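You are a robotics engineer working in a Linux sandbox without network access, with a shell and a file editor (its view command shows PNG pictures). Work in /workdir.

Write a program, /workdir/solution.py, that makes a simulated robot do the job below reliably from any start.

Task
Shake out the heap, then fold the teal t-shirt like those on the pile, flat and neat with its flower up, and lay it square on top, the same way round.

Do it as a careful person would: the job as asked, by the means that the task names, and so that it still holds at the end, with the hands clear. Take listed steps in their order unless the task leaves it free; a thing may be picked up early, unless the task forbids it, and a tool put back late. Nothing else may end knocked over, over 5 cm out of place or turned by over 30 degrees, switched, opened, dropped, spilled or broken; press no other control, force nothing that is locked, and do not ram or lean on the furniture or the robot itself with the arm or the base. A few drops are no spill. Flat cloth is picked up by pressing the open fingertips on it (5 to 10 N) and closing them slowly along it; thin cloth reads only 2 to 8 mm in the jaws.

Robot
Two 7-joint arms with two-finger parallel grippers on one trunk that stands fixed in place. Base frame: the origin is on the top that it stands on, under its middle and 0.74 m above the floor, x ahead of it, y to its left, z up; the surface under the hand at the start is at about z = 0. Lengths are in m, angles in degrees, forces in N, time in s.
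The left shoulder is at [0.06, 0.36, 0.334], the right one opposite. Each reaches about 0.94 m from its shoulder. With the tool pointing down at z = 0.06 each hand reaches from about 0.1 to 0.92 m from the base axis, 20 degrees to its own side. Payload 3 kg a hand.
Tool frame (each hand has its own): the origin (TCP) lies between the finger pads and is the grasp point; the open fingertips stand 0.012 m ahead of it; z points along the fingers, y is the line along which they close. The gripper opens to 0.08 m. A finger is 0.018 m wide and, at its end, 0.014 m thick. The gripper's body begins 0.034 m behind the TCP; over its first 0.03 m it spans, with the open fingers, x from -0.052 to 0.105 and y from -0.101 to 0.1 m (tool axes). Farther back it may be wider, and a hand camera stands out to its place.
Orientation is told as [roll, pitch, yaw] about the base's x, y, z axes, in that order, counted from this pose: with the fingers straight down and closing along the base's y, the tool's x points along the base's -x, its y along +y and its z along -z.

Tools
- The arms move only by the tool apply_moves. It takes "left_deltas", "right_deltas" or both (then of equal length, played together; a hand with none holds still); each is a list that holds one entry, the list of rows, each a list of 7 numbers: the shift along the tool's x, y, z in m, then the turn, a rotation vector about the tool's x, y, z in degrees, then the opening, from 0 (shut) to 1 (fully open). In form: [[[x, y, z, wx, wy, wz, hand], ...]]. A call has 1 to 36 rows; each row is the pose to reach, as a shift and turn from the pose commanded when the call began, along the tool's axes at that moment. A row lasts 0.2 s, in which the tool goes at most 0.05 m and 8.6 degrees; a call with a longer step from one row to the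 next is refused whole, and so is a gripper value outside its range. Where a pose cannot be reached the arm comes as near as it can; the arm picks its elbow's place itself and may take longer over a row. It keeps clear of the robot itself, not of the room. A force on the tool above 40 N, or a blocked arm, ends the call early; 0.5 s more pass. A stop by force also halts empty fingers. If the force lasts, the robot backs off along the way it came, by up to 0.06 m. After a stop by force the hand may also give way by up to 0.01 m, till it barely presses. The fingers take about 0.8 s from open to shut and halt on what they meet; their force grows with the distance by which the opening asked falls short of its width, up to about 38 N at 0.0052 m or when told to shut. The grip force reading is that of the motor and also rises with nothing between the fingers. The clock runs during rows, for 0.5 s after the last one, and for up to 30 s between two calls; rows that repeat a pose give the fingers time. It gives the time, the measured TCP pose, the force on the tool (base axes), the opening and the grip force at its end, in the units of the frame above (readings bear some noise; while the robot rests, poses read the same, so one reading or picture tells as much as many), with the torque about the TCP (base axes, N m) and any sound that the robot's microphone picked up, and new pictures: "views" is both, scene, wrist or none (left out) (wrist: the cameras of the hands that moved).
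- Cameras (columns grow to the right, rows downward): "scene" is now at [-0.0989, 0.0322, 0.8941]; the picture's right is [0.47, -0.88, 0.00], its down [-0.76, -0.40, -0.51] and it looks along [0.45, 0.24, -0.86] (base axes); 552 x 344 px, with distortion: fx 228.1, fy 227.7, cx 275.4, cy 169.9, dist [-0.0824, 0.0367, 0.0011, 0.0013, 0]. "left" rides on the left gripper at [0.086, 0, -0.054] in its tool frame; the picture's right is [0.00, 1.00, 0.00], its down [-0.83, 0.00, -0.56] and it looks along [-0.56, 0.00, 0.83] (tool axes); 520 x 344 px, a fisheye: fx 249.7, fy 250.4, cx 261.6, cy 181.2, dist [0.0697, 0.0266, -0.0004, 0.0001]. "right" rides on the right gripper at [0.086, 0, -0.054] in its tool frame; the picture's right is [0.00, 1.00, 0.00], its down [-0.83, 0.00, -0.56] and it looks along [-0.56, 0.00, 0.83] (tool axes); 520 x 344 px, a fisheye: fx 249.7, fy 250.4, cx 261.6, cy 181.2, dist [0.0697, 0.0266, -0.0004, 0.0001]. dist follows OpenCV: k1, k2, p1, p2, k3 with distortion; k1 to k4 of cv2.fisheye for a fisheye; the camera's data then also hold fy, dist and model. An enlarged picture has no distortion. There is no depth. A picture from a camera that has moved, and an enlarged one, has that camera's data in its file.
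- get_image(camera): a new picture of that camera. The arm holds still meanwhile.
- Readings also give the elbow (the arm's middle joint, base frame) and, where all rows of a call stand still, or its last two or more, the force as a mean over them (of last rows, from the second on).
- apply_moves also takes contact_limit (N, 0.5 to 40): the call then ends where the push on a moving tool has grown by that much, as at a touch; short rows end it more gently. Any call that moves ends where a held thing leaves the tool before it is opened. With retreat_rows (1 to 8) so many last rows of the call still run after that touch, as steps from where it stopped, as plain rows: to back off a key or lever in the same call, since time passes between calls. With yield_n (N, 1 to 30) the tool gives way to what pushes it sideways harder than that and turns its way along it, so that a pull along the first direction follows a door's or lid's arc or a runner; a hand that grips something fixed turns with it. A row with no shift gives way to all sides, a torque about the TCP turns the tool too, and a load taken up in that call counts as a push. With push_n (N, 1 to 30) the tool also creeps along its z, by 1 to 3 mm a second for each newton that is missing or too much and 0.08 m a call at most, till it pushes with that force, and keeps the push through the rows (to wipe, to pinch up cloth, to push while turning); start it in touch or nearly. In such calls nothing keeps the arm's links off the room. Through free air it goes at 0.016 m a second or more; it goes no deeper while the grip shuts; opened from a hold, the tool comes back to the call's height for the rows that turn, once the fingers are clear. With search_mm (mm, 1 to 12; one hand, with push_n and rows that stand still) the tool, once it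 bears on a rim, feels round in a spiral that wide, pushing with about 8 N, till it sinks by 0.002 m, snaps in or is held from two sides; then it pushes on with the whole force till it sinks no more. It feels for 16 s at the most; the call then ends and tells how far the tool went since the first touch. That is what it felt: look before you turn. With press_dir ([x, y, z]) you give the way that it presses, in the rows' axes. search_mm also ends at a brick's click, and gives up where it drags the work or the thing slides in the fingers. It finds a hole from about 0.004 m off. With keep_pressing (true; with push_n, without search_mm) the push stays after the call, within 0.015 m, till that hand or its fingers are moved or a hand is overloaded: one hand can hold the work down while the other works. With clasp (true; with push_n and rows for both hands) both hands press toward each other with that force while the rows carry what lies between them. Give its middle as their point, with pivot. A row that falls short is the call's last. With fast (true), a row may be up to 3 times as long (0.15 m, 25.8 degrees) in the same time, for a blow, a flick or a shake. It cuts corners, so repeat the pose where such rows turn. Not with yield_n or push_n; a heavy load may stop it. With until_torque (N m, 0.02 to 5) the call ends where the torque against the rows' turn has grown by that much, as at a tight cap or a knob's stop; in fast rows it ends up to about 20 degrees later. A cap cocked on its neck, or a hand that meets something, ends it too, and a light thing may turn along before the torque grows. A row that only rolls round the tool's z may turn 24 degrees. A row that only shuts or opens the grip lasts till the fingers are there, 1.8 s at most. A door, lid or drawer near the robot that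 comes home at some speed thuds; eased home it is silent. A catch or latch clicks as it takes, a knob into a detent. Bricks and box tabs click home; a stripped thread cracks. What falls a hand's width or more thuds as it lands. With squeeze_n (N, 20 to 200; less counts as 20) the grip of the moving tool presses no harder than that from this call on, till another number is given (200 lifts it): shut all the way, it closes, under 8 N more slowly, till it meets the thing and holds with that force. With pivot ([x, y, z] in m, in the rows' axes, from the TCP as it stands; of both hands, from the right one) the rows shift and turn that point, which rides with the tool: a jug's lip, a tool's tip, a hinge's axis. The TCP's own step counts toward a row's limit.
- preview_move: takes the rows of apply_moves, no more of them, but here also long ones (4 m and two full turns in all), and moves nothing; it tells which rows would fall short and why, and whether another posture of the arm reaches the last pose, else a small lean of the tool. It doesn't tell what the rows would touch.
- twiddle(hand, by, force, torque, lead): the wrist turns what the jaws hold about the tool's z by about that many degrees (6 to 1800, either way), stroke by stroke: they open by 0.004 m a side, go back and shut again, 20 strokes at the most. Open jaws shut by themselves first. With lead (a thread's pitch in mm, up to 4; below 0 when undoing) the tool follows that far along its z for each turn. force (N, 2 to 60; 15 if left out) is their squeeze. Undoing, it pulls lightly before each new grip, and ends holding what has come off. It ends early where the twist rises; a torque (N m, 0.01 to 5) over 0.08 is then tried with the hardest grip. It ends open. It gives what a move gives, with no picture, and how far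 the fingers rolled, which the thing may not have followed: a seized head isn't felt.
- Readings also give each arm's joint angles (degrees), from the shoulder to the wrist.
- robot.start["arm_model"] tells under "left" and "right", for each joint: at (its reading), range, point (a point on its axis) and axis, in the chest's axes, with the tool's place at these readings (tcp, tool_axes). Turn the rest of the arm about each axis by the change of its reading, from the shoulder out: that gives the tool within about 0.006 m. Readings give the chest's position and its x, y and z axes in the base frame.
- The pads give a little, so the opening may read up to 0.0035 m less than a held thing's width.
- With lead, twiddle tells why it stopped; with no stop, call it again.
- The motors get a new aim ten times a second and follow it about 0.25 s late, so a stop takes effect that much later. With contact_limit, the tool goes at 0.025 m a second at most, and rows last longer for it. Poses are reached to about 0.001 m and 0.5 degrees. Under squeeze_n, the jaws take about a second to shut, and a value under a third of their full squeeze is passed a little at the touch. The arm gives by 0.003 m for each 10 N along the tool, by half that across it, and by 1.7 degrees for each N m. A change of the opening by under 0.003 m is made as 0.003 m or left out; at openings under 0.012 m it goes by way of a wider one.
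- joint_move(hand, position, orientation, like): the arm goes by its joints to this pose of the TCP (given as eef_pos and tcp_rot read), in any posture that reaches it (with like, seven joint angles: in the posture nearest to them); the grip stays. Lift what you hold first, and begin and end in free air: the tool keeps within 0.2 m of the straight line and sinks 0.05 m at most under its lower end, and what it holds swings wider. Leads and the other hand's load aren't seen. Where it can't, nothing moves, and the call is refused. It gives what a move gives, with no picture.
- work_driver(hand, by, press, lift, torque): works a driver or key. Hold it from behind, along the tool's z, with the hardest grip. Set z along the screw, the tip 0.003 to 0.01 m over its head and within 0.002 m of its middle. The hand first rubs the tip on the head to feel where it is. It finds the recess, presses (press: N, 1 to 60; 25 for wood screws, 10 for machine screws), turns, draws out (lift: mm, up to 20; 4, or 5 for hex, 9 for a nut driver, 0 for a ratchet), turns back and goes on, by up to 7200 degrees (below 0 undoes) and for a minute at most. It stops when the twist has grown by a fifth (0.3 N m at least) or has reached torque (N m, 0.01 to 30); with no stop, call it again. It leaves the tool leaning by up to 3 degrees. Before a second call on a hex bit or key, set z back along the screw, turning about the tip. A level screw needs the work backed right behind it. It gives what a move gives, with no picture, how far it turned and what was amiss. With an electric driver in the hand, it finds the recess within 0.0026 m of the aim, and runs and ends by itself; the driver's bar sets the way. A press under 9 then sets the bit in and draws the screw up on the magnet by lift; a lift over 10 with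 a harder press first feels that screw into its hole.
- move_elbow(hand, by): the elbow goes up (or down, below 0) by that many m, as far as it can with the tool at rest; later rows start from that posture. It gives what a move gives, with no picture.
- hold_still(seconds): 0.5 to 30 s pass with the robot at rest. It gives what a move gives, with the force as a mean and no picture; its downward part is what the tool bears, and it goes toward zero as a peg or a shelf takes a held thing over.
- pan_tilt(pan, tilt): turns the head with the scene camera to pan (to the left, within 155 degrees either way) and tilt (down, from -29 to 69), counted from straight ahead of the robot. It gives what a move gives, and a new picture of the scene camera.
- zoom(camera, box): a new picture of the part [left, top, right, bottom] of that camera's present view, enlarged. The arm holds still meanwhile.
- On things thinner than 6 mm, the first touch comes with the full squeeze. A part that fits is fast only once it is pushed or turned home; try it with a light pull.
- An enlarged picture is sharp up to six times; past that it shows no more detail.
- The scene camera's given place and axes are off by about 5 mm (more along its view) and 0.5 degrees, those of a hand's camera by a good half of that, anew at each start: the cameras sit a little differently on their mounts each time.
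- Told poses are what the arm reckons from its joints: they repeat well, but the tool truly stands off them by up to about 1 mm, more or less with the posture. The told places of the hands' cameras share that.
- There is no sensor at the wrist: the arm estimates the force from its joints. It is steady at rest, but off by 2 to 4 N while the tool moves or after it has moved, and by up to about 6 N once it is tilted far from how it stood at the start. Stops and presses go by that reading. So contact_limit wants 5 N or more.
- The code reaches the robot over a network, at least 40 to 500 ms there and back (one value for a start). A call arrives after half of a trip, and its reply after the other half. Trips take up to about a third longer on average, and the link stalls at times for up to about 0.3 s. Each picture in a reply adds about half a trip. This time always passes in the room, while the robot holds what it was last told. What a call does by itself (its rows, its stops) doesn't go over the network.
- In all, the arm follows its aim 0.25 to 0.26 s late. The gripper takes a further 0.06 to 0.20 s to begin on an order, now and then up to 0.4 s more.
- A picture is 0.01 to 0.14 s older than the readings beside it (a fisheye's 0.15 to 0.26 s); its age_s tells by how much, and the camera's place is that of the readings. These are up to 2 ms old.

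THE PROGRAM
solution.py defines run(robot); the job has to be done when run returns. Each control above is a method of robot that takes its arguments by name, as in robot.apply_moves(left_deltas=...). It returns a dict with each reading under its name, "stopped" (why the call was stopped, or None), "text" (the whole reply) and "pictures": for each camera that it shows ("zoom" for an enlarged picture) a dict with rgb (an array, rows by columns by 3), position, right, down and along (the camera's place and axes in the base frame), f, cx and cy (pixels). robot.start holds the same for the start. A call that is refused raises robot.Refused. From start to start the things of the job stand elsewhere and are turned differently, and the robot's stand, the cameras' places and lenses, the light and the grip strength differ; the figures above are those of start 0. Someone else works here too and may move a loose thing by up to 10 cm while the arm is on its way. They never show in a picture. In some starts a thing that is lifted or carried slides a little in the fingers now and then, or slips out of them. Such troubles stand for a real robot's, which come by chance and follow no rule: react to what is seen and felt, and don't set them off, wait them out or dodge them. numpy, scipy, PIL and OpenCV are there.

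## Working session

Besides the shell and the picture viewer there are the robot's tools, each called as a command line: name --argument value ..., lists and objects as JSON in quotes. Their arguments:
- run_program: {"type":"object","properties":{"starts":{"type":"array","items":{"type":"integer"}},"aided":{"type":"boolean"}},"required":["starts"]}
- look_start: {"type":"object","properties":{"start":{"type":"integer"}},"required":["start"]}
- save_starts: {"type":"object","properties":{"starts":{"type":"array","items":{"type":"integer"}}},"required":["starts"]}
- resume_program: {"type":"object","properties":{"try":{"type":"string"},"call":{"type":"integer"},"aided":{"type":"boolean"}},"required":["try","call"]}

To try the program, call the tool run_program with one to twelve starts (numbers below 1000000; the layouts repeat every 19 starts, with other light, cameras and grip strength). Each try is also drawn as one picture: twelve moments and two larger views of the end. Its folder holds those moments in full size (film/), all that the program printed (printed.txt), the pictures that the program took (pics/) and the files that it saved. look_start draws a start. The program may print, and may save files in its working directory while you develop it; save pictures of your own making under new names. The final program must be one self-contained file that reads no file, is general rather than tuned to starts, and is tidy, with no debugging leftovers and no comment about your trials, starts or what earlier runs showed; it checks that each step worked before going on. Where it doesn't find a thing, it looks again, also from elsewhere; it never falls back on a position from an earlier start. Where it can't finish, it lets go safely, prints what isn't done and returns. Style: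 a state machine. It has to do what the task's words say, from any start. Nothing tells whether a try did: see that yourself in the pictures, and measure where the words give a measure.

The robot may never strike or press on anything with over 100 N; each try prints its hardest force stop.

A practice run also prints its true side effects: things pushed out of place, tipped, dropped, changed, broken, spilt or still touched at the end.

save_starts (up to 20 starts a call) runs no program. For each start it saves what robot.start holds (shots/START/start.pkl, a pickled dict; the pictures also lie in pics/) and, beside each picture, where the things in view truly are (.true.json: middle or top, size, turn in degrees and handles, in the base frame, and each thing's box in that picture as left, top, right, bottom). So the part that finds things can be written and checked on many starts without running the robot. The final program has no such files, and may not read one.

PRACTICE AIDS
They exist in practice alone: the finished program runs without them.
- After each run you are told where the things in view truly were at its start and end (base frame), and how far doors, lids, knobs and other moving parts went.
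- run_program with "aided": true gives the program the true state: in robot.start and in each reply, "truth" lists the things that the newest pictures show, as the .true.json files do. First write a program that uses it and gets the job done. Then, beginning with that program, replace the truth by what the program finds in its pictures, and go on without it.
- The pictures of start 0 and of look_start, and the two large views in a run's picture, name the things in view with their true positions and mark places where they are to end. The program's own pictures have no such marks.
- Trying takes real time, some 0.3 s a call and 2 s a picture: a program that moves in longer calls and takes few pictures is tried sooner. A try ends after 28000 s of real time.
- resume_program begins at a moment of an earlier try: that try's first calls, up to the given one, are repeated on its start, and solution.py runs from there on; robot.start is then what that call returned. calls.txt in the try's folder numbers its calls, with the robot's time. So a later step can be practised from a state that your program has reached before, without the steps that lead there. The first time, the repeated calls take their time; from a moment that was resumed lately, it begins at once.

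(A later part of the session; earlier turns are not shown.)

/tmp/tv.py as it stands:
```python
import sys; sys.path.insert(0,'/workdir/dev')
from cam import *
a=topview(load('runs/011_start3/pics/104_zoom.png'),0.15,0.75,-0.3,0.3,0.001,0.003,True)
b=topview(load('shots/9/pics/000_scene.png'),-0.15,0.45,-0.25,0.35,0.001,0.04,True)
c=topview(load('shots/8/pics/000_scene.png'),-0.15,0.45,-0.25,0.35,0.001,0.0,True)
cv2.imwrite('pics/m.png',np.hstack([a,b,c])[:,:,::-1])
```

```bash
cd /workdir; ls runs/014_start3 runs/014_start3/pics | head -100; sed -n 50,120p runs/014_start3/calls.txt | cut -c1-150; cat dev/mock.py; cat dev/tv.py dev/mont.py
```

```text
runs/014_start3:
calls.txt
film
film.png
log.txt
pics
printed.txt
solution.py

runs/014_start3/pics:
080_left.json
080_left.png
084_left.json
084_left.png
088_left.json
088_left.png
091_left.json
091_left.png
095_left.json
095_left.png
102_zoom.json
102_zoom.png
107_zoom.json
107_zoom.png
109_left.json
109_left.png
117_zoom.json
117_zoom.png
121_zoom.json
121_zoom.png
123_left.json
123_left.png
131_zoom.json
131_zoom.png
135_zoom.json
135_zoom.png
137_left.json
137_left.png
141_right.json
141_right.png
50 95.6 s apply_moves
51 98.0 s apply_moves
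52 98.2 s zoom
53 100.4 s apply_moves
54 100.6 s get_image
55 102.9 s apply_moves
56 104.2 s apply_moves
57 106.2 s joint_move
58 107.8 s joint_move
59 109.8 s apply_moves
60 109.9 s get_image
61 111.9 s apply_moves
62 114.0 s apply_moves
63 114.2 s get_image
64 116.2 s apply_moves
65 118.3 s apply_moves
66 118.5 s get_image
67 120.5 s apply_moves
68 122.5 s apply_moves
69 122.6 s get_image
70 124.6 s apply_moves
71 127.2 s apply_moves
72 127.4 s get_image
73 130.1 s apply_moves
74 133.0 s apply_moves
75 134.2 s apply_moves
76 137.1 s apply_moves
77 139.0 s apply_moves
78 139.1 s zoom
79 144.9 s apply_moves
80 146.1 s apply_moves
81 148.7 s apply_moves
82 148.8 s zoom
83 151.6 s apply_moves
84 151.7 s get_image
85 154.4 s apply_moves
86 157.4 s apply_moves
87 158.7 s apply_moves
88 161.6 s apply_moves
89 163.6 s apply_moves
90 163.8 s zoom
91 165.1 s apply_moves
92 166.4 s apply_moves
93 168.9 s apply_moves
94 169.0 s zoom
95 171.6 s apply_moves
96 171.8 s get_image
97 174.5 s apply_moves
98 177.8 s apply_moves
99 179.0 s apply_moves
100 181.9 s apply_moves
101 185.6 s apply_moves
102 185.7 s zoom
103 187.1 s apply_moves
104 188.3 s apply_moves
105 191.0 s apply_moves
106 191.2 s zoom
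107 193.2 s apply_moves
108 193.3 s get_image
109 195.3 s apply_moves
110 197.8 s apply_moves
111 198.0 s get_image
112 201.3 s apply_moves
"""Offline dry run: kinematic robot, painted pictures, scripted cloth."""
import sys,pickle,json,time
exec(open('src/p1.py').read()+open('src/p2.py').read()+open('src/p3.py').read())
PILES={0:(.163,.562,-17),1:None}
def dens(P,n=12):
    P=np.array(P,float); return np.vstack([np.linspace(a,b,n,endpoint=False) for a,b in zip(P,np.roll(P,-1,0))])
def shirt_poly(tuck):
    t=[(0.27,0.18),(0.36,0.18)] if tuck else [(0.27,0.205),(0.33,0.24)]
    h=[(0,0.157),(0.26,0.157)]+t+[(0.39,0.135),(0.44,0.055),(0.425,0)]
    return h+[(u,-v) for u,v in h[-2::-1]]
class Refused(Exception): pass
class Mock:
    Refused=Refused
    def __init__(s,n,case):
        s.start=pickle.load(open(f'shots/{n}/start.pkl','rb')); s.case=case
        s.arms={h:Arm(s.start,h) for h in HANDS}; s.q={h:np.array([s.start[h+'_joint angles']]) for h in HANDS}
        s.w={h:0.08 for h in HANDS}; s.t=0; s.head=s.start['head pan, tilt']
        T=json.load(open(f'shots/{n}/pics/000_scene.true.json'))['things']; c=np.array(T[0]['centre'][:2])
        s.far=0.645 if c[0]<0.15 else 0.745; s.left=0.545 if c[1]<0 else 0.845
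        import glob
        p=[t for m in (n,n+19) for f in glob.glob(f'shots/{m}/pics/*.true.json') for t in json.load(open(f))['things'] if 'yaw' in t]
        if p: p=max(p,key=lambda t:t['centre'][2]); pc,pa=np.array(p['centre'][:2]),p['yaw']+90
        else:
            b=[as_folded(x) for x in patches(s.start['pictures']['scene'],0.04,Room(s.far,s.left).bounds())]; b=[x for x in b if x][0]; pc,pa=b.point(b.length/2),angle_of(b.along)
        s.pile=Frame(pc-0.106*heading(pa),heading(pa),0.212,0.178)
        s.cloth=[c+0.085*heading(a) for a in range(0,360,30)]; s.cmd={h:s.fk(h) for h in HANDS}
        s.worst={}; s.state=''; s.room=Room(s.far,s.left,s.pile,0.042); s.calls=0
    def fk(s,h):
        a=s.arms[h]; T,S=a.links(s.q[h]); return T[0,7]@a.tcp+S[0,7],T[0,7]@a.tool
    def reply(s,cams=()):
        s.calls+=1
        r={'t':s.t,'stopped':None,'text':'','pictures':{c:s.paint(c) for c in cams}}
        for h in HANDS:
            p,R=s.fk(h); r[h+'_eef_pos']=p; r[h+'_tcp_rot']=Rotation.from_matrix(R@TOOL_DOWN).as_euler('xyz',degrees=True)
            r[h+'_gripper_width']=s.w[h]; r[h+'_joint angles']=s.q[h][0]
        return r
    def paint(s,cam):
        if cam in HANDS:
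            pic=dict(s.start['pictures'][cam]); p,R=s.fk(cam)
            pic.update(position=p+R@HAND_CAMERA,right=R[:,1],down=R@[-.829,0,-.559],along=R@[-.559,0,.829])
        else:
            pic=dict(s.start['pictures']['scene']); pan,tilt=s.head; R=turn(UP,pan)@turn(ACROSS,tilt)
            pic.update(right=-R[:,1],down=-R[:,2],along=R[:,0])
        H,W=pic['rgb'].shape[:2]; im=np.full((H,W,3),(120,115,110),np.uint8)
        d=rays(pic,np.mgrid[:W,:H].reshape(2,-1).T); g=pic['position']-d*(pic['position'][2]/np.minimum(d[:,2:],-1e-6))
        im[((g[:,0]<s.far)&(g[:,0]>-.1)&(g[:,1]<s.left)&(g[:,1]>s.left-1.24)).reshape(W,H).T]=(160,125,85)
        def poly(P,z,c):
            P=np.insert(dens(P),2,z,axis=1)
            if ((P-pic['position'])@pic['along']).min()>0.03: cv2.fillPoly(im,[np.rint(project(pic,P)*8).astype(np.int32)],c,shift=3)
        if cam in HANDS or s.left<0.6:
            poly(s.pile.corners(),0.042,(40,130,140)); poly([s.pile.point(0.075)+0.035*heading(a) for a in range(0,360,30)],0.042,(230,230,220))
        if s.cloth is not None: poly(s.cloth,0.006,(40,130,140))
        pic['rgb']=im; return pic
    def note(s):
        b={h:s.arms[h].balls(s.q[h])[0] for h in HANDS}
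        v=dict(arms=gap(b['left'],RADIUS,b['right'],RADIUS),wall=min(s.room.to_walls(x) for x in b.values()),gnd=min(s.room.to_ground(x) for x in b.values()),own=min(gap(x[WRIST],RADIUS[WRIST],x[TRUNK],RADIUS[TRUNK]) for x in b.values()))
        w=s.worst.setdefault(s.state,{})
        for k in v: w[k]=min(w.get(k,9),v[k])
    def apply_moves(s,views=None,fast=False,push_n=None,**k):
        hs=[h for h in HANDS if h+'_deltas' in k]; n=len(k[hs[0]+'_deltas'][0]); assert n<=36
        base=dict(s.cmd)
        for i in range(n):
            for h in hs:
                row=k[h+'_deltas'][0][i]; assert 0<=row[6]<=1
                p=base[h][0]+base[h][1]@row[:3]; R=base[h][1]@Rotation.from_rotvec(row[3:6],degrees=True).as_matrix()
                f=3 if fast else 1
                if np.linalg.norm(p-s.cmd[h][0])>0.05*f or np.degrees(Rotation.from_matrix(R.T@s.cmd[h][1]).magnitude())>8.6*f: raise Refused('step')
                s.cmd[h]=p,R
                s.q[h],m=s.arms[h].solve(s.q[h],(p-(0.008*UP if push_n else 0))[None],R[None],8); s.w[h]=max(0.003,row[6]*JAW)
                w=s.worst.setdefault(s.state,{}); w['miss']=min(w.get('miss',0),-m[0])
            s.note(); s.t+=0.2
        if push_n:
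            for h in hs: s.cmd[h]=s.fk(h)
        s.t+=0.7
        return s.reply(hs if views else ())
    def get_image(s,camera): return s.reply([camera])
    def pan_tilt(s,pan,tilt): s.head=pan,tilt; return s.reply(['scene'])
    def zoom(s,camera,box): return {'pictures':{'zoom':s.paint('scene')}}
    def joint_move(s,hand,position,orientation,like):
        s.q[hand]=np.array([like]); s.cmd[hand]=s.fk(hand); s.t+=2; return s.reply()
_choose=Rig.choose
DEBUG=[False]
def why(rig,offers):
    res=rig.rehearse({h:[w for _,w in o] for h,o in offers.items()})
    for h in offers:
        balls,room,_=res[h]
        i=int(np.argmax(room)); b=balls[i]
        terms=dict(wall=rig.room.to_walls(b)-.015,own=gap(b[:,WRIST],RADIUS[WRIST],b[:,TRUNK],RADIUS[TRUNK])-.02,mast=gap(b[:,WRIST],RADIUS[WRIST],MAST[:,:3],MAST[:,3])-.01,gnd=3*rig.room.to_ground(b))
        w=offers[h][i][1]
        print('   why',h,'ok',int((room>=0).sum()),'/',len(room),'best',round(room[i],3),'cost',offers[h][i][0],{k:(round(float(v.min()),3),int(v.argmin())) for k,v in terms.items()},'of',len(b),np.round(w[1 if len(w)>1 else 0][0],3))
    g=[(gap(res['left'][0][i],RADIUS,res['right'][0][j],RADIUS),i,j) for i in (np.where(res['left'][1]>=0)[0] if 'left' in offers else [0])[:40] for j in (np.where(res['right'][1]>=0)[0] if 'right' in offers else [0])[:40]]
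    if g: x=max(g,key=lambda x:x[0].min()); print('   why arms',np.round(x[0],2).tolist())
def choose(self,offers):
    r=_choose(self,offers)
    if r is None and DEBUG[0]: why(self,offers)
    return r
Rig.choose=choose
def dry(n,case,verbose=False):
    DEBUG[0]=verbose; m=Mock(n,case); job=Job(m); G=globals()
    G['hanging_outline']=lambda pic,grip: np.rint(project(pic,np.array([grip,grip-(0.47 if job.passes else 0.3)*UP,grip-0.1*ACROSS]))).astype(int)
    G['lowest_tip']=lambda sc,a,b,grip: grip+[-0.03,0.03*(-1)**n,-(0.43 if job.passes else 0.24)]
    job.flower_shows=lambda: case=='F'
    orig=job.let_go
    def let_go(hands,*a):
        L,R=[job.rig.place(h)[:2] for h in HANDS]; st=m.state
        if st=='spread_by_corners':
            k=1 if n%2 else -1; c=(L+R)/2; m.cloth=[c+[x,k*y] for x,y in ((-.01,.26),(.05,.2),(.18,.05),(.25,-.07),(.27,-.14),(.15,-.15),(.03,-.2),(-.01,-.26))]
        elif st=='spread_by_sleeves':
            c=(L+R)/2; m.cloth=[c+p for p in ((-.01,.235),(.05,.2),(.06,.157),(.33,.157),(.33,-.157),(.06,-.157),(.05,-.2),(-.01,-.235))]
        elif st=='spread_by_hem':
            d=np.array([1.,0])*(1 if case=='F' else -1); m.f=Frame((L+R)/2-0.025*d,d); m.P=np.array(shirt_poly(n%2)); m.cloth=[m.f.point(*p) for p in m.P]
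        elif st=='fold_side':
            sd=job.sides_left[0]; m.P[:,1]=sd*np.minimum(sd*m.P[:,1],job.crease(m.P[:,0])); m.cloth=[m.f.point(*p) for p in m.P]
        elif st=='fold_half':
            m.cloth=[m.f.point(*p) for p in ((.218,.085),(.42,.092),(.44,.05),(.44,-.05),(.42,-.092),(.218,-.085))]
        elif st=='carry': m.cloth=None
        if verbose: print('   release',st,[(h,np.round(job.rig.place(h),3).tolist(),round(yaw_of(job.rig.axes(h))),round(math.degrees(math.acos(min(1,-job.rig.axes(h)[2,2]))))) for h in hands])
        orig(hands,*a)
    job.let_go=let_go
    state=job.survey; out=[]
    while state:
        m.state=state.__name__; t=time.time(); t0=m.t
        try: state=state()
        except Trouble as e:
            import traceback
            print(n,case,'TROUBLE in',m.state,e,[f.name+':%d'%f.lineno for f in traceback.extract_tb(e.__traceback__)][1:]); return job,m
        if verbose: print(m.state,'cpu %.1f sim %.0f'%(time.time()-t,m.t-t0),{k:round(float(v),3) for k,v in m.worst.get(m.state,{}).items()})
    print(n,case,'ok t=%.0f calls=%d middle=%.2f top=%.3f'%(m.t,m.calls,job.middle,job.room.pile_top),{k:(round(float(min(w[k] for w in m.worst.values())),3),min(m.worst,key=lambda s:m.worst[s][k])) for k in ('arms','wall','gnd','own','miss')})
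    return job,m
if __name__=='__main__':
    ns=[int(a) for a in sys.argv[2:]]
    for n in ns:
        for case in sys.argv[1].replace('v',''): dry(n,case,'v' in sys.argv[1])
import sys; sys.path.insert(0,'dev')
from cam import *
a=[float(x) for x in sys.argv[1].split(',')]; z=a[4] if len(a)>4 else 0.01
ims=[]
for f in sys.argv[2:]:
    im=topview(load(f),*a[:4],0.0008,z,True)[:,:,::-1].astype(np.float32)
    im=np.clip(255*(im/255)**0.8*1.1,0,255).astype(np.uint8).copy()
    cv2.putText(im,f.replace('runs/','').replace('pics/',''),(3,im.shape[0]-6),0,.45,(0,255,255),1); ims.append(im)
n=max(1,min(len(ims),1700//ims[0].shape[1]))
while len(ims)%n: ims.append(ims[0]*0)
cv2.imwrite('pics/m.png',np.vstack([np.hstack(ims[i:i+n]) for i in range(0,len(ims),n)]))
import sys,cv2,numpy as np,glob
def mont(files,out,cols=3,size=(552,344)):
    ims=[]
    for f in files:
        im=cv2.resize(cv2.imread(f),size) if isinstance(f,str) else cv2.resize(f,size)
        if isinstance(f,str): cv2.putText(im,'/'.join(f.split('/')[1:]).replace('pics/',''),(3,14),0,.45,(0,255,255),1)
        ims.append(im)
    while len(ims)%cols: ims.append(ims[0]*0)
    cv2.imwrite(out,np.vstack([np.hstack(ims[i:i+cols]) for i in range(0,len(ims),cols)]))
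if __name__=='__main__':
    mont(sys.argv[3:],sys.argv[1],int(sys.argv[2]))
```

View /workdir/start0/pics/000_scene.png

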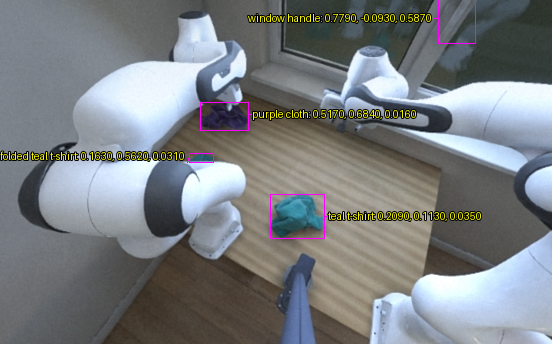

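```bash
cd /workdir; python3 dev/tv.py 0.15,0.75,-0.3,0.3 runs/014_start3/pics/095_left.png runs/014_start3/pics/109_left.png runs/014_start3/pics/123_left.png runs/014_start3/pics/141_right.png; cp pics/m.png pics/m1.png; python3 dev/mont.py pics/m.png 3 runs/014_start3/pics/{080_left,088_left,102_zoom,107_zoom,117_zoom,121_zoom,131_zoom,135_zoom,091_left}.png
```

```text
(no output)
```

View /workdir/pics/m1.png

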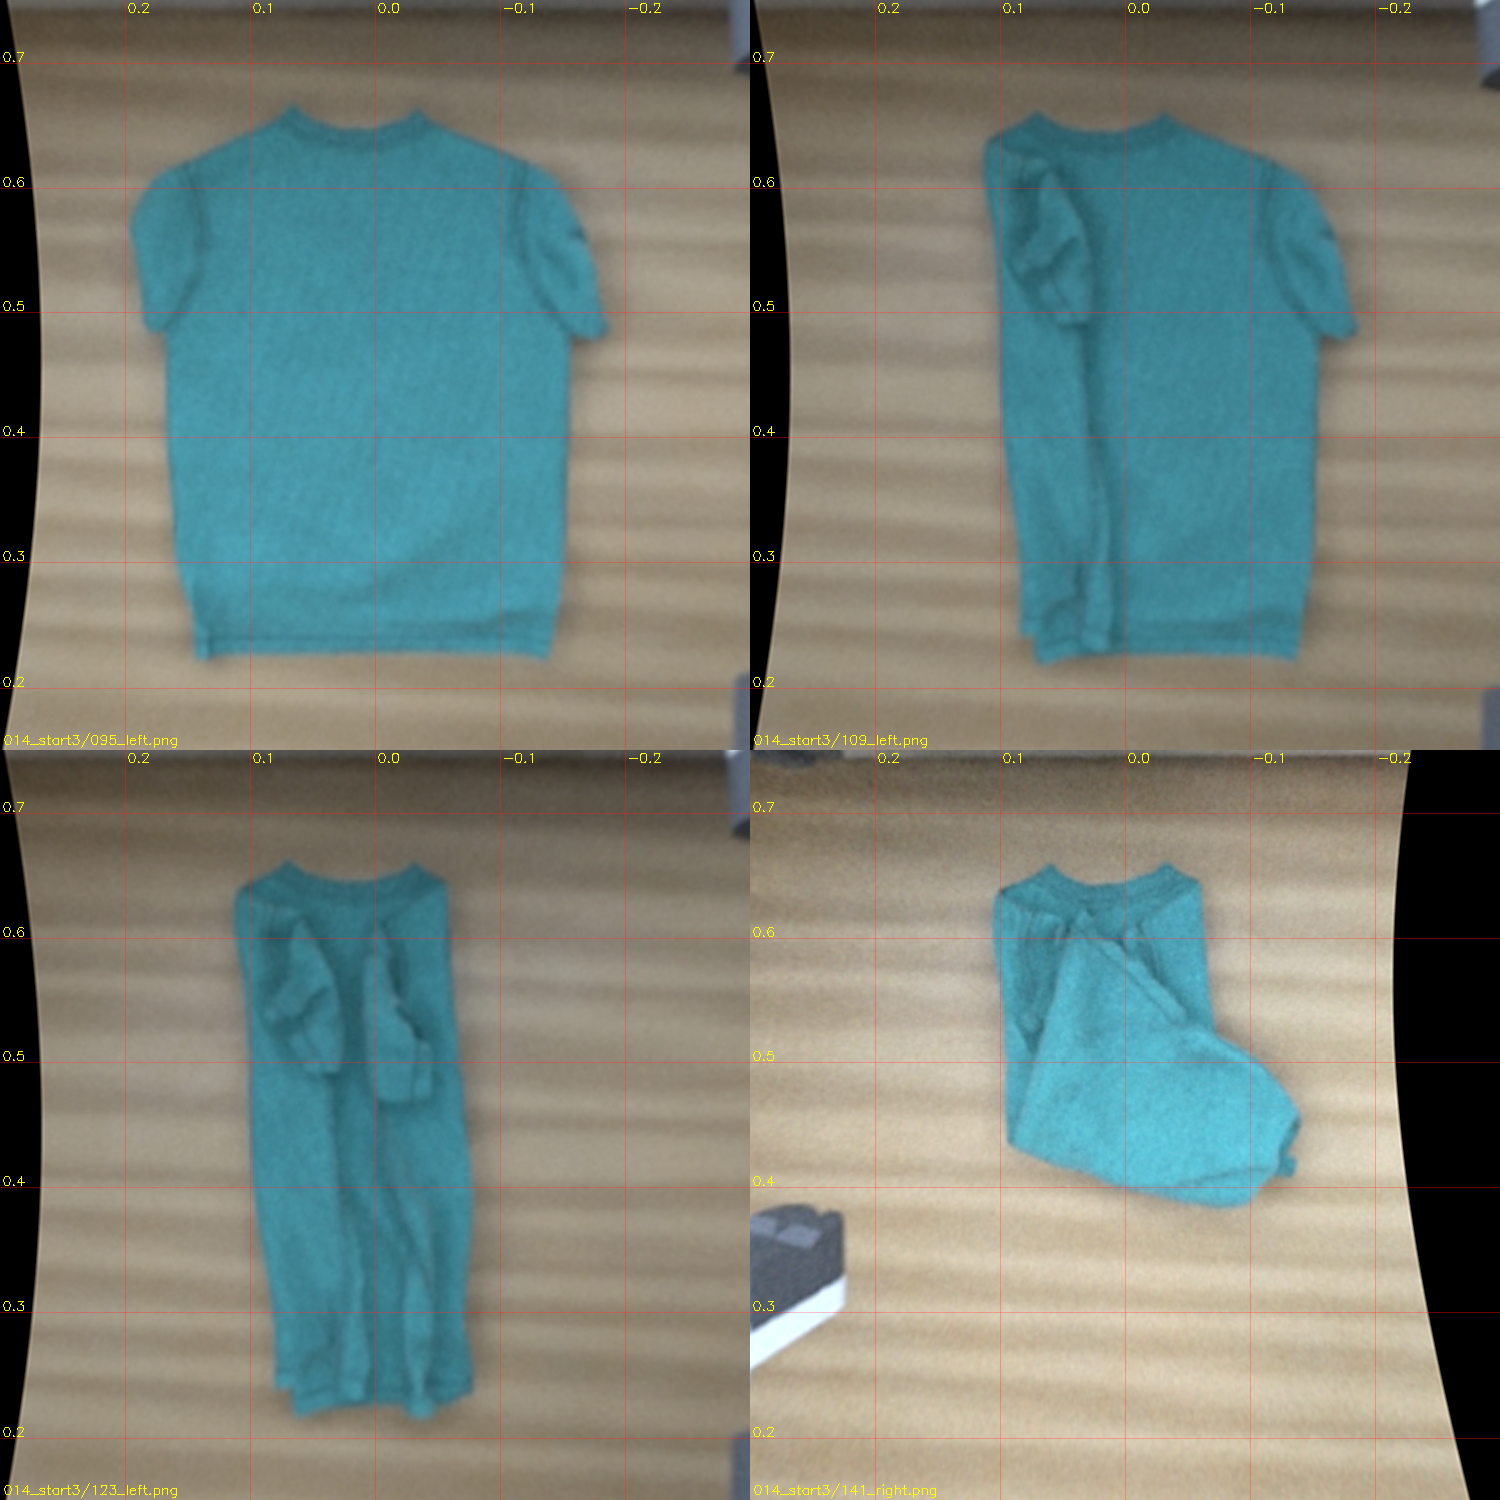

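View /workdir/pics/m.png

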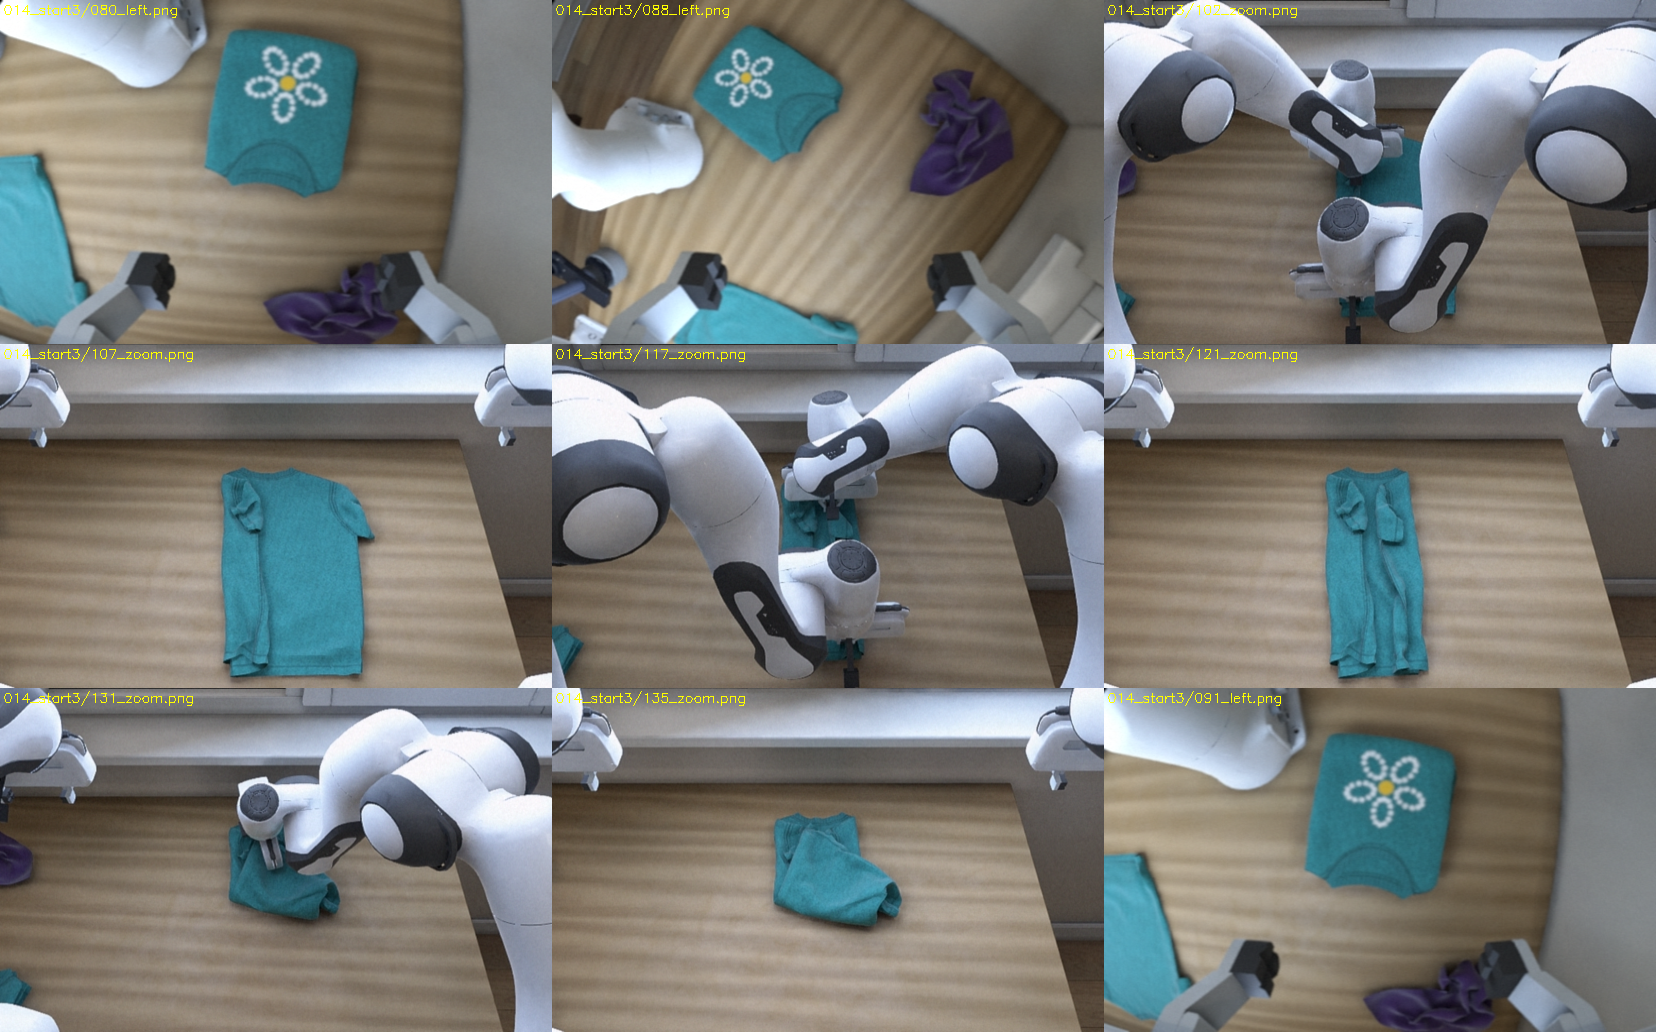

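```bash
cd /workdir; for r in 009_start3 010_start3 011_start3; do echo == $r; ls runs/$r/pics | grep png | tr '\n' ' '; tail -3 runs/$r/calls.txt; done; cat dev/e8.py | head -80; tail -42 runs/014_start3/log.txt | cut -c1-260
```

```text
== 009_start3
079_left.png 080_zoom.png 083_zoom.png 086_zoom.png 090_zoom.png 66 127.5 s apply_moves
67 129.8 s apply_moves
68 129.9 s zoom
== 010_start3
091_zoom.png 098_left.png 098_right.png 102_zoom.png 108_left.png 108_right.png 112_zoom.png 114_left.png 85 172.6 s apply_moves
86 172.8 s get_image
87 175.1 s apply_moves
== 011_start3
092_zoom.png 093_left.png 093_right.png 097_zoom.png 099_zoom.png 104_zoom.png 76 144.2 s apply_moves
77 146.6 s apply_moves
78 146.8 s zoom

def run(robot):
    g = Rig(robot)
    g.move({'left': ([0.55, 0.24, 0.1], lean(-90, -30), 1.0), 'right': ([0.52, -0.16, 0.1], lean(0, -15), 1.0)}, speed=0.35, rest=1, views='wrist')
    C = {'left': np.array([0.585, 0.125]), 'right': np.array([0.585, -0.12])}
    Rr = {h: lean(-25 * SIDE[h], -12) for h in HANDS}
    g.move({h: [(at(C[h], 0.07), Rr[h], 0.0), (at(C[h], 0.021),)] for h in HANDS}, speed=0.2)
    def slide(d):
        p = g.plan({h: (g.place(h) + [0, d, 0],) for h in HANDS}, speed=0.12)
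        g.play({h: [(g.place(h), g.axes(h), 0.)] * 2 + p[h] for h in HANDS}, push_n=4)
    slide(-0.09); look(g)
    slide(0.16); look(g)
    slide(-0.07)
    g.move({h: (g.place(h) - 0.05 * g.axes(h)[:, 2],) for h in HANDS})
    away(g); look(g)
#21 apply n=11 t=137.1 w=71 | l 0.555 0.161 0.017 F 0.9 0.8 7.1 w 0.0058 q 13 33 7 128 -12 20 33 | r 0.255 0.115 0.016 F -3.1 1.3 8.3 w 0.0032 q 39 34 24 130 -37 22 92
#22 apply n=6 t=139.0 w=83 | l 0.561 0.050 0.024 F 0.2 -0.9 2.4 w 0.0058 q 22 37 9 116 -11 28 41 | r 0.258 0.043 0.023 F -1.2 0.3 2.5 w 0.0032 q 34 27 23 142 -38 16 89
#23 TRUE {"corners":[[0.225,0.067,0.002],[0.227,-0.138,0.013],[0.608,-0.145,0.007],[0.643,0.101,0.006]],"top_z":0.036,"own_corners":[[0.231,-0.133,0.004],[0.24,0.043,0.009],[0.543,0.066,0.021],[0.519,-0.15,0.001]],"lies_open":0.69,"neck":[0.65,0.013,0.002]}
#24 apply n=1 t=144.9 w=119 | l 0.560 0.050 0.023 F -0.4 -1.4 2.0 w 0.0277 q 22 38 9 116 -11 27 42 | r 0.258 0.043 0.023 F -1.4 -0.1 1.7 w 0.0284 q 34 27 23 142 -38 17 89
#25 apply n=3 t=146.1 w=125 | l 0.561 0.050 0.093 F 0.2 -1.4 -0.2 w 0.0277 q 21 28 11 118 -8 34 40 | r 0.258 0.044 0.092 F -1.1 -0.8 1.8 w 0.0284 q 24 15 36 146 -23 24 78
#26 apply n=8 t=148.7 w=133 | l 0.421 0.361 0.358 F 0.5 -1.3 0.9 w 0.0799 q 3 -34 -3 148 -2 67 1 | r 0.423 -0.360 0.358 F 0.0 -1.0 1.5 w 0.0799 q -2 -34 2 147 1 67 -1
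#27 TRUE {"corners":[[0.225,0.069,0.002],[0.227,-0.138,0.013],[0.608,-0.144,0.006],[0.642,0.103,0.005]],"top_z":0.032,"own_corners":[[0.231,-0.133,0.004],[0.245,0.032,0.016],[0.54,0.074,0.028],[0.519,-0.15,0.001]],"lies_open":0.7,"neck":[0.649,0.015,0.002]}
#28 apply n=9 t=151.6 w=136 | l 0.450 -0.059 0.436 F 0.5 0.2 1.0 w 0.0799 q 32 15 24 83 -18 102 -35
#29 TRUE {"corners":[[0.225,0.069,0.002],[0.227,-0.138,0.013],[0.608,-0.144,0.006],[0.642,0.103,0.005]],"top_z":0.032,"own_corners":[[0.231,-0.133,0.004],[0.245,0.032,0.016],[0.54,0.074,0.028],[0.519,-0.15,0.001]],"lies_open":0.7,"neck":[0.649,0.015,0.002]}
#30 apply n=9 t=154.4 w=141 | l 0.421 0.361 0.357 F 0.4 -1.0 1.2 w 0.0799 q 2 -35 -2 148 -1 67 1
STATE fold_side after call 30 wall 141
#31 apply n=9 t=157.4 w=144 | l 0.265 -0.128 0.081 F 1.2 -0.3 1.9 w 0.0346 q 37 26 28 130 -24 29 87 | r 0.584 -0.149 0.079 F -2.8 -2.1 1.7 w 0.0349 q 9 30 12 116 -5 44 21
#32 apply n=3 t=158.7 w=147 | l 0.265 -0.128 0.020 F -0.1 -1.0 0.7 w 0.0346 q 42 34 21 128 -31 23 91 | r 0.572 -0.150 0.018 F -0.3 1.1 1.7 w 0.0349 q 10 37 11 117 -6 37 22
#33 apply n=11 t=161.6 w=164 | l 0.265 -0.117 0.015 F -0.1 -2.1 6.1 w 0.0036 q 42 34 20 129 -31 21 92 | r 0.571 -0.139 0.016 F -1.7 0.6 7.1 w 0.0050 q 11 37 11 116 -6 37 23
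#34 apply n=7 t=163.6 w=177 | l 0.261 -0.036 0.023 F 1.7 -0.5 2.8 w 0.0036 q 38 26 18 144 -33 15 90 | r 0.564 -0.008 0.022 F -1.4 -0.2 3.1 w 0.0050 q 22 44 13 103 -6 44 33
#35 TRUE {"corners":[[0.223,0.063,0.003],[0.228,-0.064,0.004],[0.663,-0.036,0.002],[0.642,0.103,0.005]],"top_z":0.039,"own_corners":[[0.232,-0.048,0.021],[0.244,0.026,0.015],[0.54,0.073,0.028],[0.519,-0.03,0.009]],"lies_open":0.47,"neck":[0.648,0.014,0.002]}
#36 apply n=1 t=165.1 w=187 | l 0.261 -0.036 0.023 F 1.6 -0.5 2.2 w 0.0274 q 38 26 19 144 -33 15 90 | r 0.564 -0.009 0.022 F -1.0 0.1 2.4 w 0.0281 q 22 44 13 103 -6 44 33
#37 apply n=3 t=166.4 w=193 | l 0.261 -0.036 0.093 F 0.9 -0.9 -1.2 w 0.0277 q 28 13 32 147 -18 23 79 | r 0.576 -0.008 0.091 F -0.8 1.5 0.7 w 0.0281 q 20 37 14 102 -4 51 32
#38 apply n=8 t=168.9 w=196 | l 0.420 0.360 0.359 F 1.2 -1.5 0.2 w 0.0796 q 3 -35 -3 148 -2 67 2 | r 0.421 -0.359 0.359 F 0.9 -0.4 0.3 w 0.0799 q 1 -34 -1 148 -1 67 1
#39 TRUE {"corners":[[0.223,0.062,0.003],[0.236,-0.082,0.002],[0.648,-0.054,0.006],[0.642,0.102,0.005]],"top_z":0.041,"own_corners":[[0.233,-0.05,0.023],[0.245,0.026,0.015],[0.54,0.073,0.028],[0.519,-0.032,0.011]],"lies_open":0.48,"neck":[0.648,0.014,0.002]}
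#40 apply n=9 t=171.6 w=199 | l 0.449 -0.060 0.435 F 0.8 0.5 2.2 w 0.0796 q 32 15 24 83 -18 101 -34
#41 TRUE {"corners":[[0.223,0.062,0.003],[0.236,-0.082,0.002],[0.648,-0.054,0.006],[0.642,0.102,0.005]],"top_z":0.041,"own_corners":[[0.233,-0.05,0.023],[0.245,0.026,0.015],[0.54,0.073,0.028],[0.519,-0.032,0.011]],"lies_open":0.48,"neck":[0.648,0.014,0.002]}
#42 apply n=9 t=174.5 w=202 | l 0.419 0.360 0.359 F 0.0 -1.4 1.1 w 0.0796 q 4 -35 -3 148 -2 67 2
STATE fold_half after call 42 wall 202
#43 apply n=9 t=177.8 w=205 | r 0.243 0.010 0.081 F 0.8 -1.4 1.0 w 0.0346 q 38 12 25 147 -23 31 -21
#44 apply n=3 t=179.0 w=208 | r 0.246 -0.001 0.025 F -1.3 -0.4 2.4 w 0.0346 q 42 22 18 146 -35 24 -13
#45 apply n=11 t=181.9 w=222 | r 0.258 -0.002 0.018 F -3.8 0.7 5.3 w 0.0018 q 41 24 16 145 -37 24 -13
#46 apply n=15 t=185.6 w=240 | r 0.624 0.025 0.023 F -0.9 0.5 3.4 w 0.0018 q 34 46 -2 102 -66 16 -10
#47 TRUE {"corners":[[0.442,0.096,0.013],[0.408,-0.125,0.01],[0.649,-0.054,0.006],[0.641,0.103,0.004]],"top_z":0.058,"own_corners":[[0.415,-0.13,0.017],[0.611,0.035,0.016],[0.546,0.067,0.032],[0.523,-0.031,0.008]],"lies_open":0.32,"neck":[0.648,0.015,0.002]}
#48 apply n=1 t=187.1 w=250 | r 0.625 0.027 0.028 F 1.4 1.4 8.2 w 0.0266 q 34 46 -2 102 -67 16 -10
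#49 apply n=3 t=188.3 w=256 | r 0.589 0.025 0.083 F 0.1 -2.4 1.8 w 0.0277 q 34 35 0 112 -65 18 -10
#50 apply n=10 t=191.0 w=261 | r 0.422 -0.359 0.359 F -0.7 0.5 0.3 w 0.0799 q 12 -35 -11 148 -6 67 6
#51 TRUE {"corners":[[0.438,0.096,0.011],[0.408,-0.125,0.01],[0.643,-0.058,0.012],[0.64,0.099,0.004]],"top_z":0.056,"own_corners":[[0.415,-0.13,0.017],[0.609,0.024,0.017],[0.538,0.071,0.03],[0.522,-0.031,0.01]],"lies_open":0.32,"neck":[0.643,0.017,0.006]}
STATE carry after call 51 wall 262
#52 apply n=6 t=193.2 w=263 | l 0.239 0.556 0.301 F 0.7 -1.3 1.8 w 0.0796 q -14 -42 -22 157 -25 84 -21
#53 TRUE {"corners":[[0.438,0.096,0.011],[0.408,-0.125,0.01],[0.643,-0.058,0.012],[0.64,0.099,0.004]],"top_z":0.056,"own_corners":[[0.415,-0.13,0.017],[0.609,0.024,0.017],[0.538,0.071,0.03],[0.522,-0.031,0.01]],"lies_open":0.32,"neck":[0.643,0.017,0.006]}
#54 apply n=5 t=195.3 w=266 | l 0.420 0.360 0.359 F 0.1 -0.8 1.3 w 0.0796 q 3 -35 -3 148 -2 67 2
   as_folded ['Frame([0.073, 0.575] -10deg 0.215x0.179)', [0.138, 0.562], 39.373, 0.035]
   as_folded ['Frame([0.073, 0.575] -10deg 0.215x0.179)', [0.138, 0.562], 39.373, 0.035]
#55 apply n=9 t=197.8 w=269 | r 0.560 0.061 0.334 F -1.3 -0.9 0.4 w 0.0799 q 38 31 10 74 -20 93 -41
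#56 TRUE {"corners":[[0.438,0.096,0.011],[0.408,-0.125,0.01],[0.643,-0.058,0.012],[0.64,0.099,0.004]],"top_z":0.056,"own_corners":[[0.415,-0.13,0.017],[0.609,0.024,0.017],[0.538,0.071,0.03],[0.522,-0.031,0.01]],"lies_open":0.32,"neck":[0.643,0.017,0.006]}
#57 apply n=9 t=201.3 w=274 | r 0.423 -0.358 0.359 F -0.6 0.3 1.9 w 0.0799 q 12 -35 -10 147 -6 67 6
```

View /workdir/runs/011_start3/film.png

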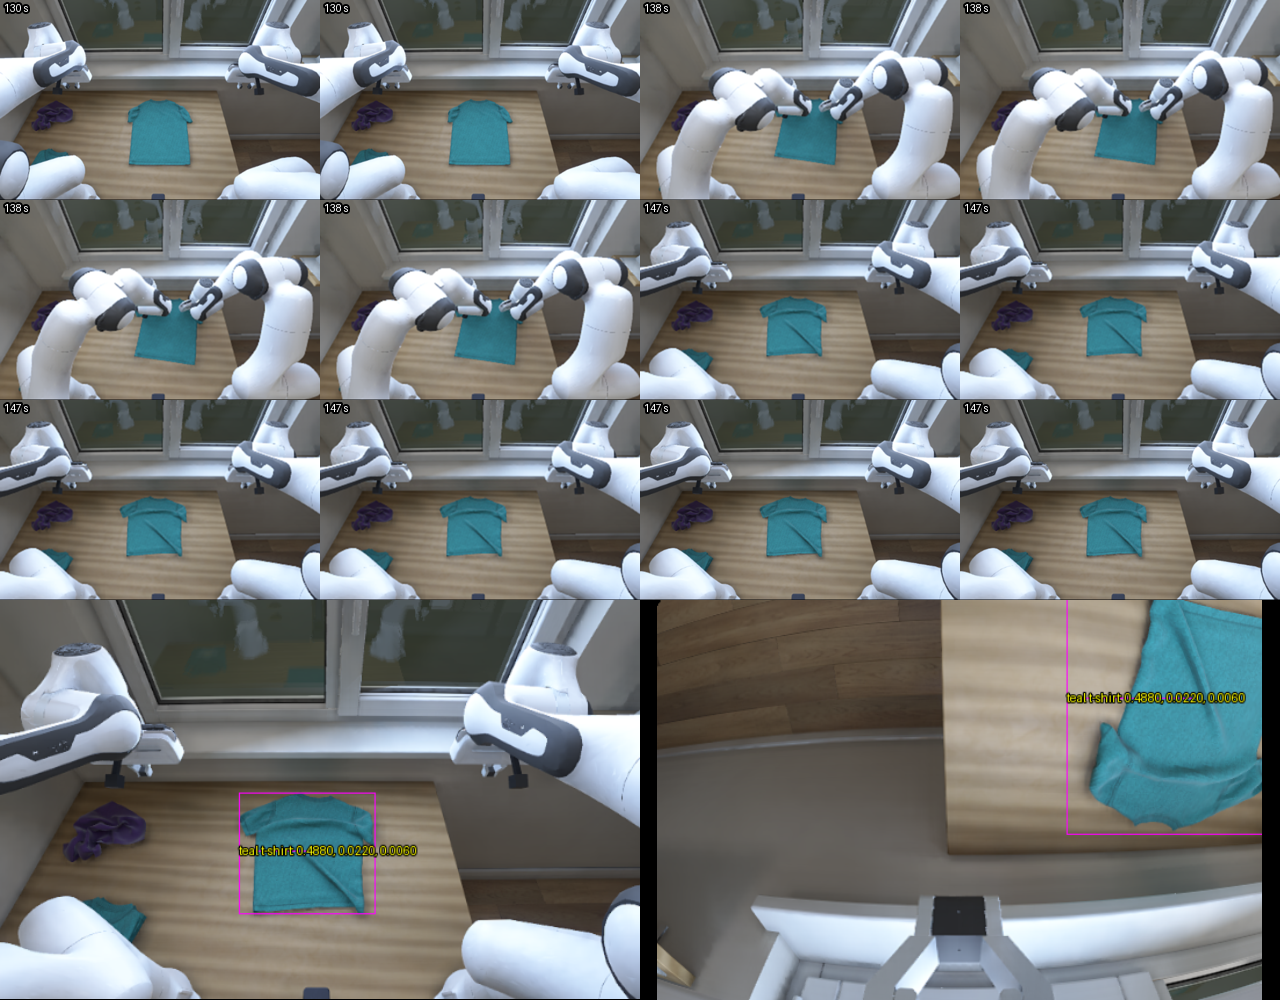

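```bash
cd /workdir; ls runs/007_start3/pics runs/012_start2/pics runs/008_start3/pics| grep png | tr '\n' ' '; python3 dev/mont.py pics/m.png 3 runs/010_start3/pics/*.png runs/009_start3/pics/*zoom.png; cat dev/e7.py | head -60
```

```text
048_zoom.png 049_zoom.png 050_left.png 050_right.png 054_left.png 055_zoom.png 058_zoom.png 060_zoom.png 063_zoom.png 068_zoom.png 070_left.png 000_left.png 000_right.png 000_scene.png 
def side(g, spots, ends, tops, shift=None, opening=0.035):
    g.move({h: (at(spots[h][0] - [0.02, 0], 0.2), spots[h][1], opening / JAW) for h in HANDS}, speed=0.35)
    pinch(g, spots, opening, shift, n=4)
    g.move({h: arc(g.place(h)[:2], ends[h], spots[h][1], tops[h]) for h in HANDS}, speed=0.15)
    g.move({h: (None, None, 0.35) for h in HANDS}, ease=1, views='wrist')
    g.move({h: (g.place(h) + [-0.02, 0, 0.06],) for h in HANDS})
    away(g); look(g)

def run(robot):
    g = Rig(robot)
    side(g, {'left': (np.array([0.56, 0.17]), lean(-90, 0)), 'right': (np.array([0.255, 0.143]), lean(90, 0))},
         {'left': [0.56, 0.005], 'right': [0.255, 0.028]}, {'left': 0.06, 'right': 0.04})
    side(g, {'right': (np.array([0.575, -0.16]), lean(0, 0)), 'left': (np.array([0.245, -0.15]), lean(0, 0))},
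         {'right': [0.575, -0.015], 'left': [0.245, -0.04]}, {'right': 0.06, 'left': 0.04}, {h: np.array([0, 0.012]) for h in HANDS})
    g.move({'left': ([0.40, 0.0, 0.25], lean(0, 0), 1.0)}, speed=0.35); g.picture('left')
    away(g)ls: cannot access 'runs/008_start3/pics': No such file or directory
```

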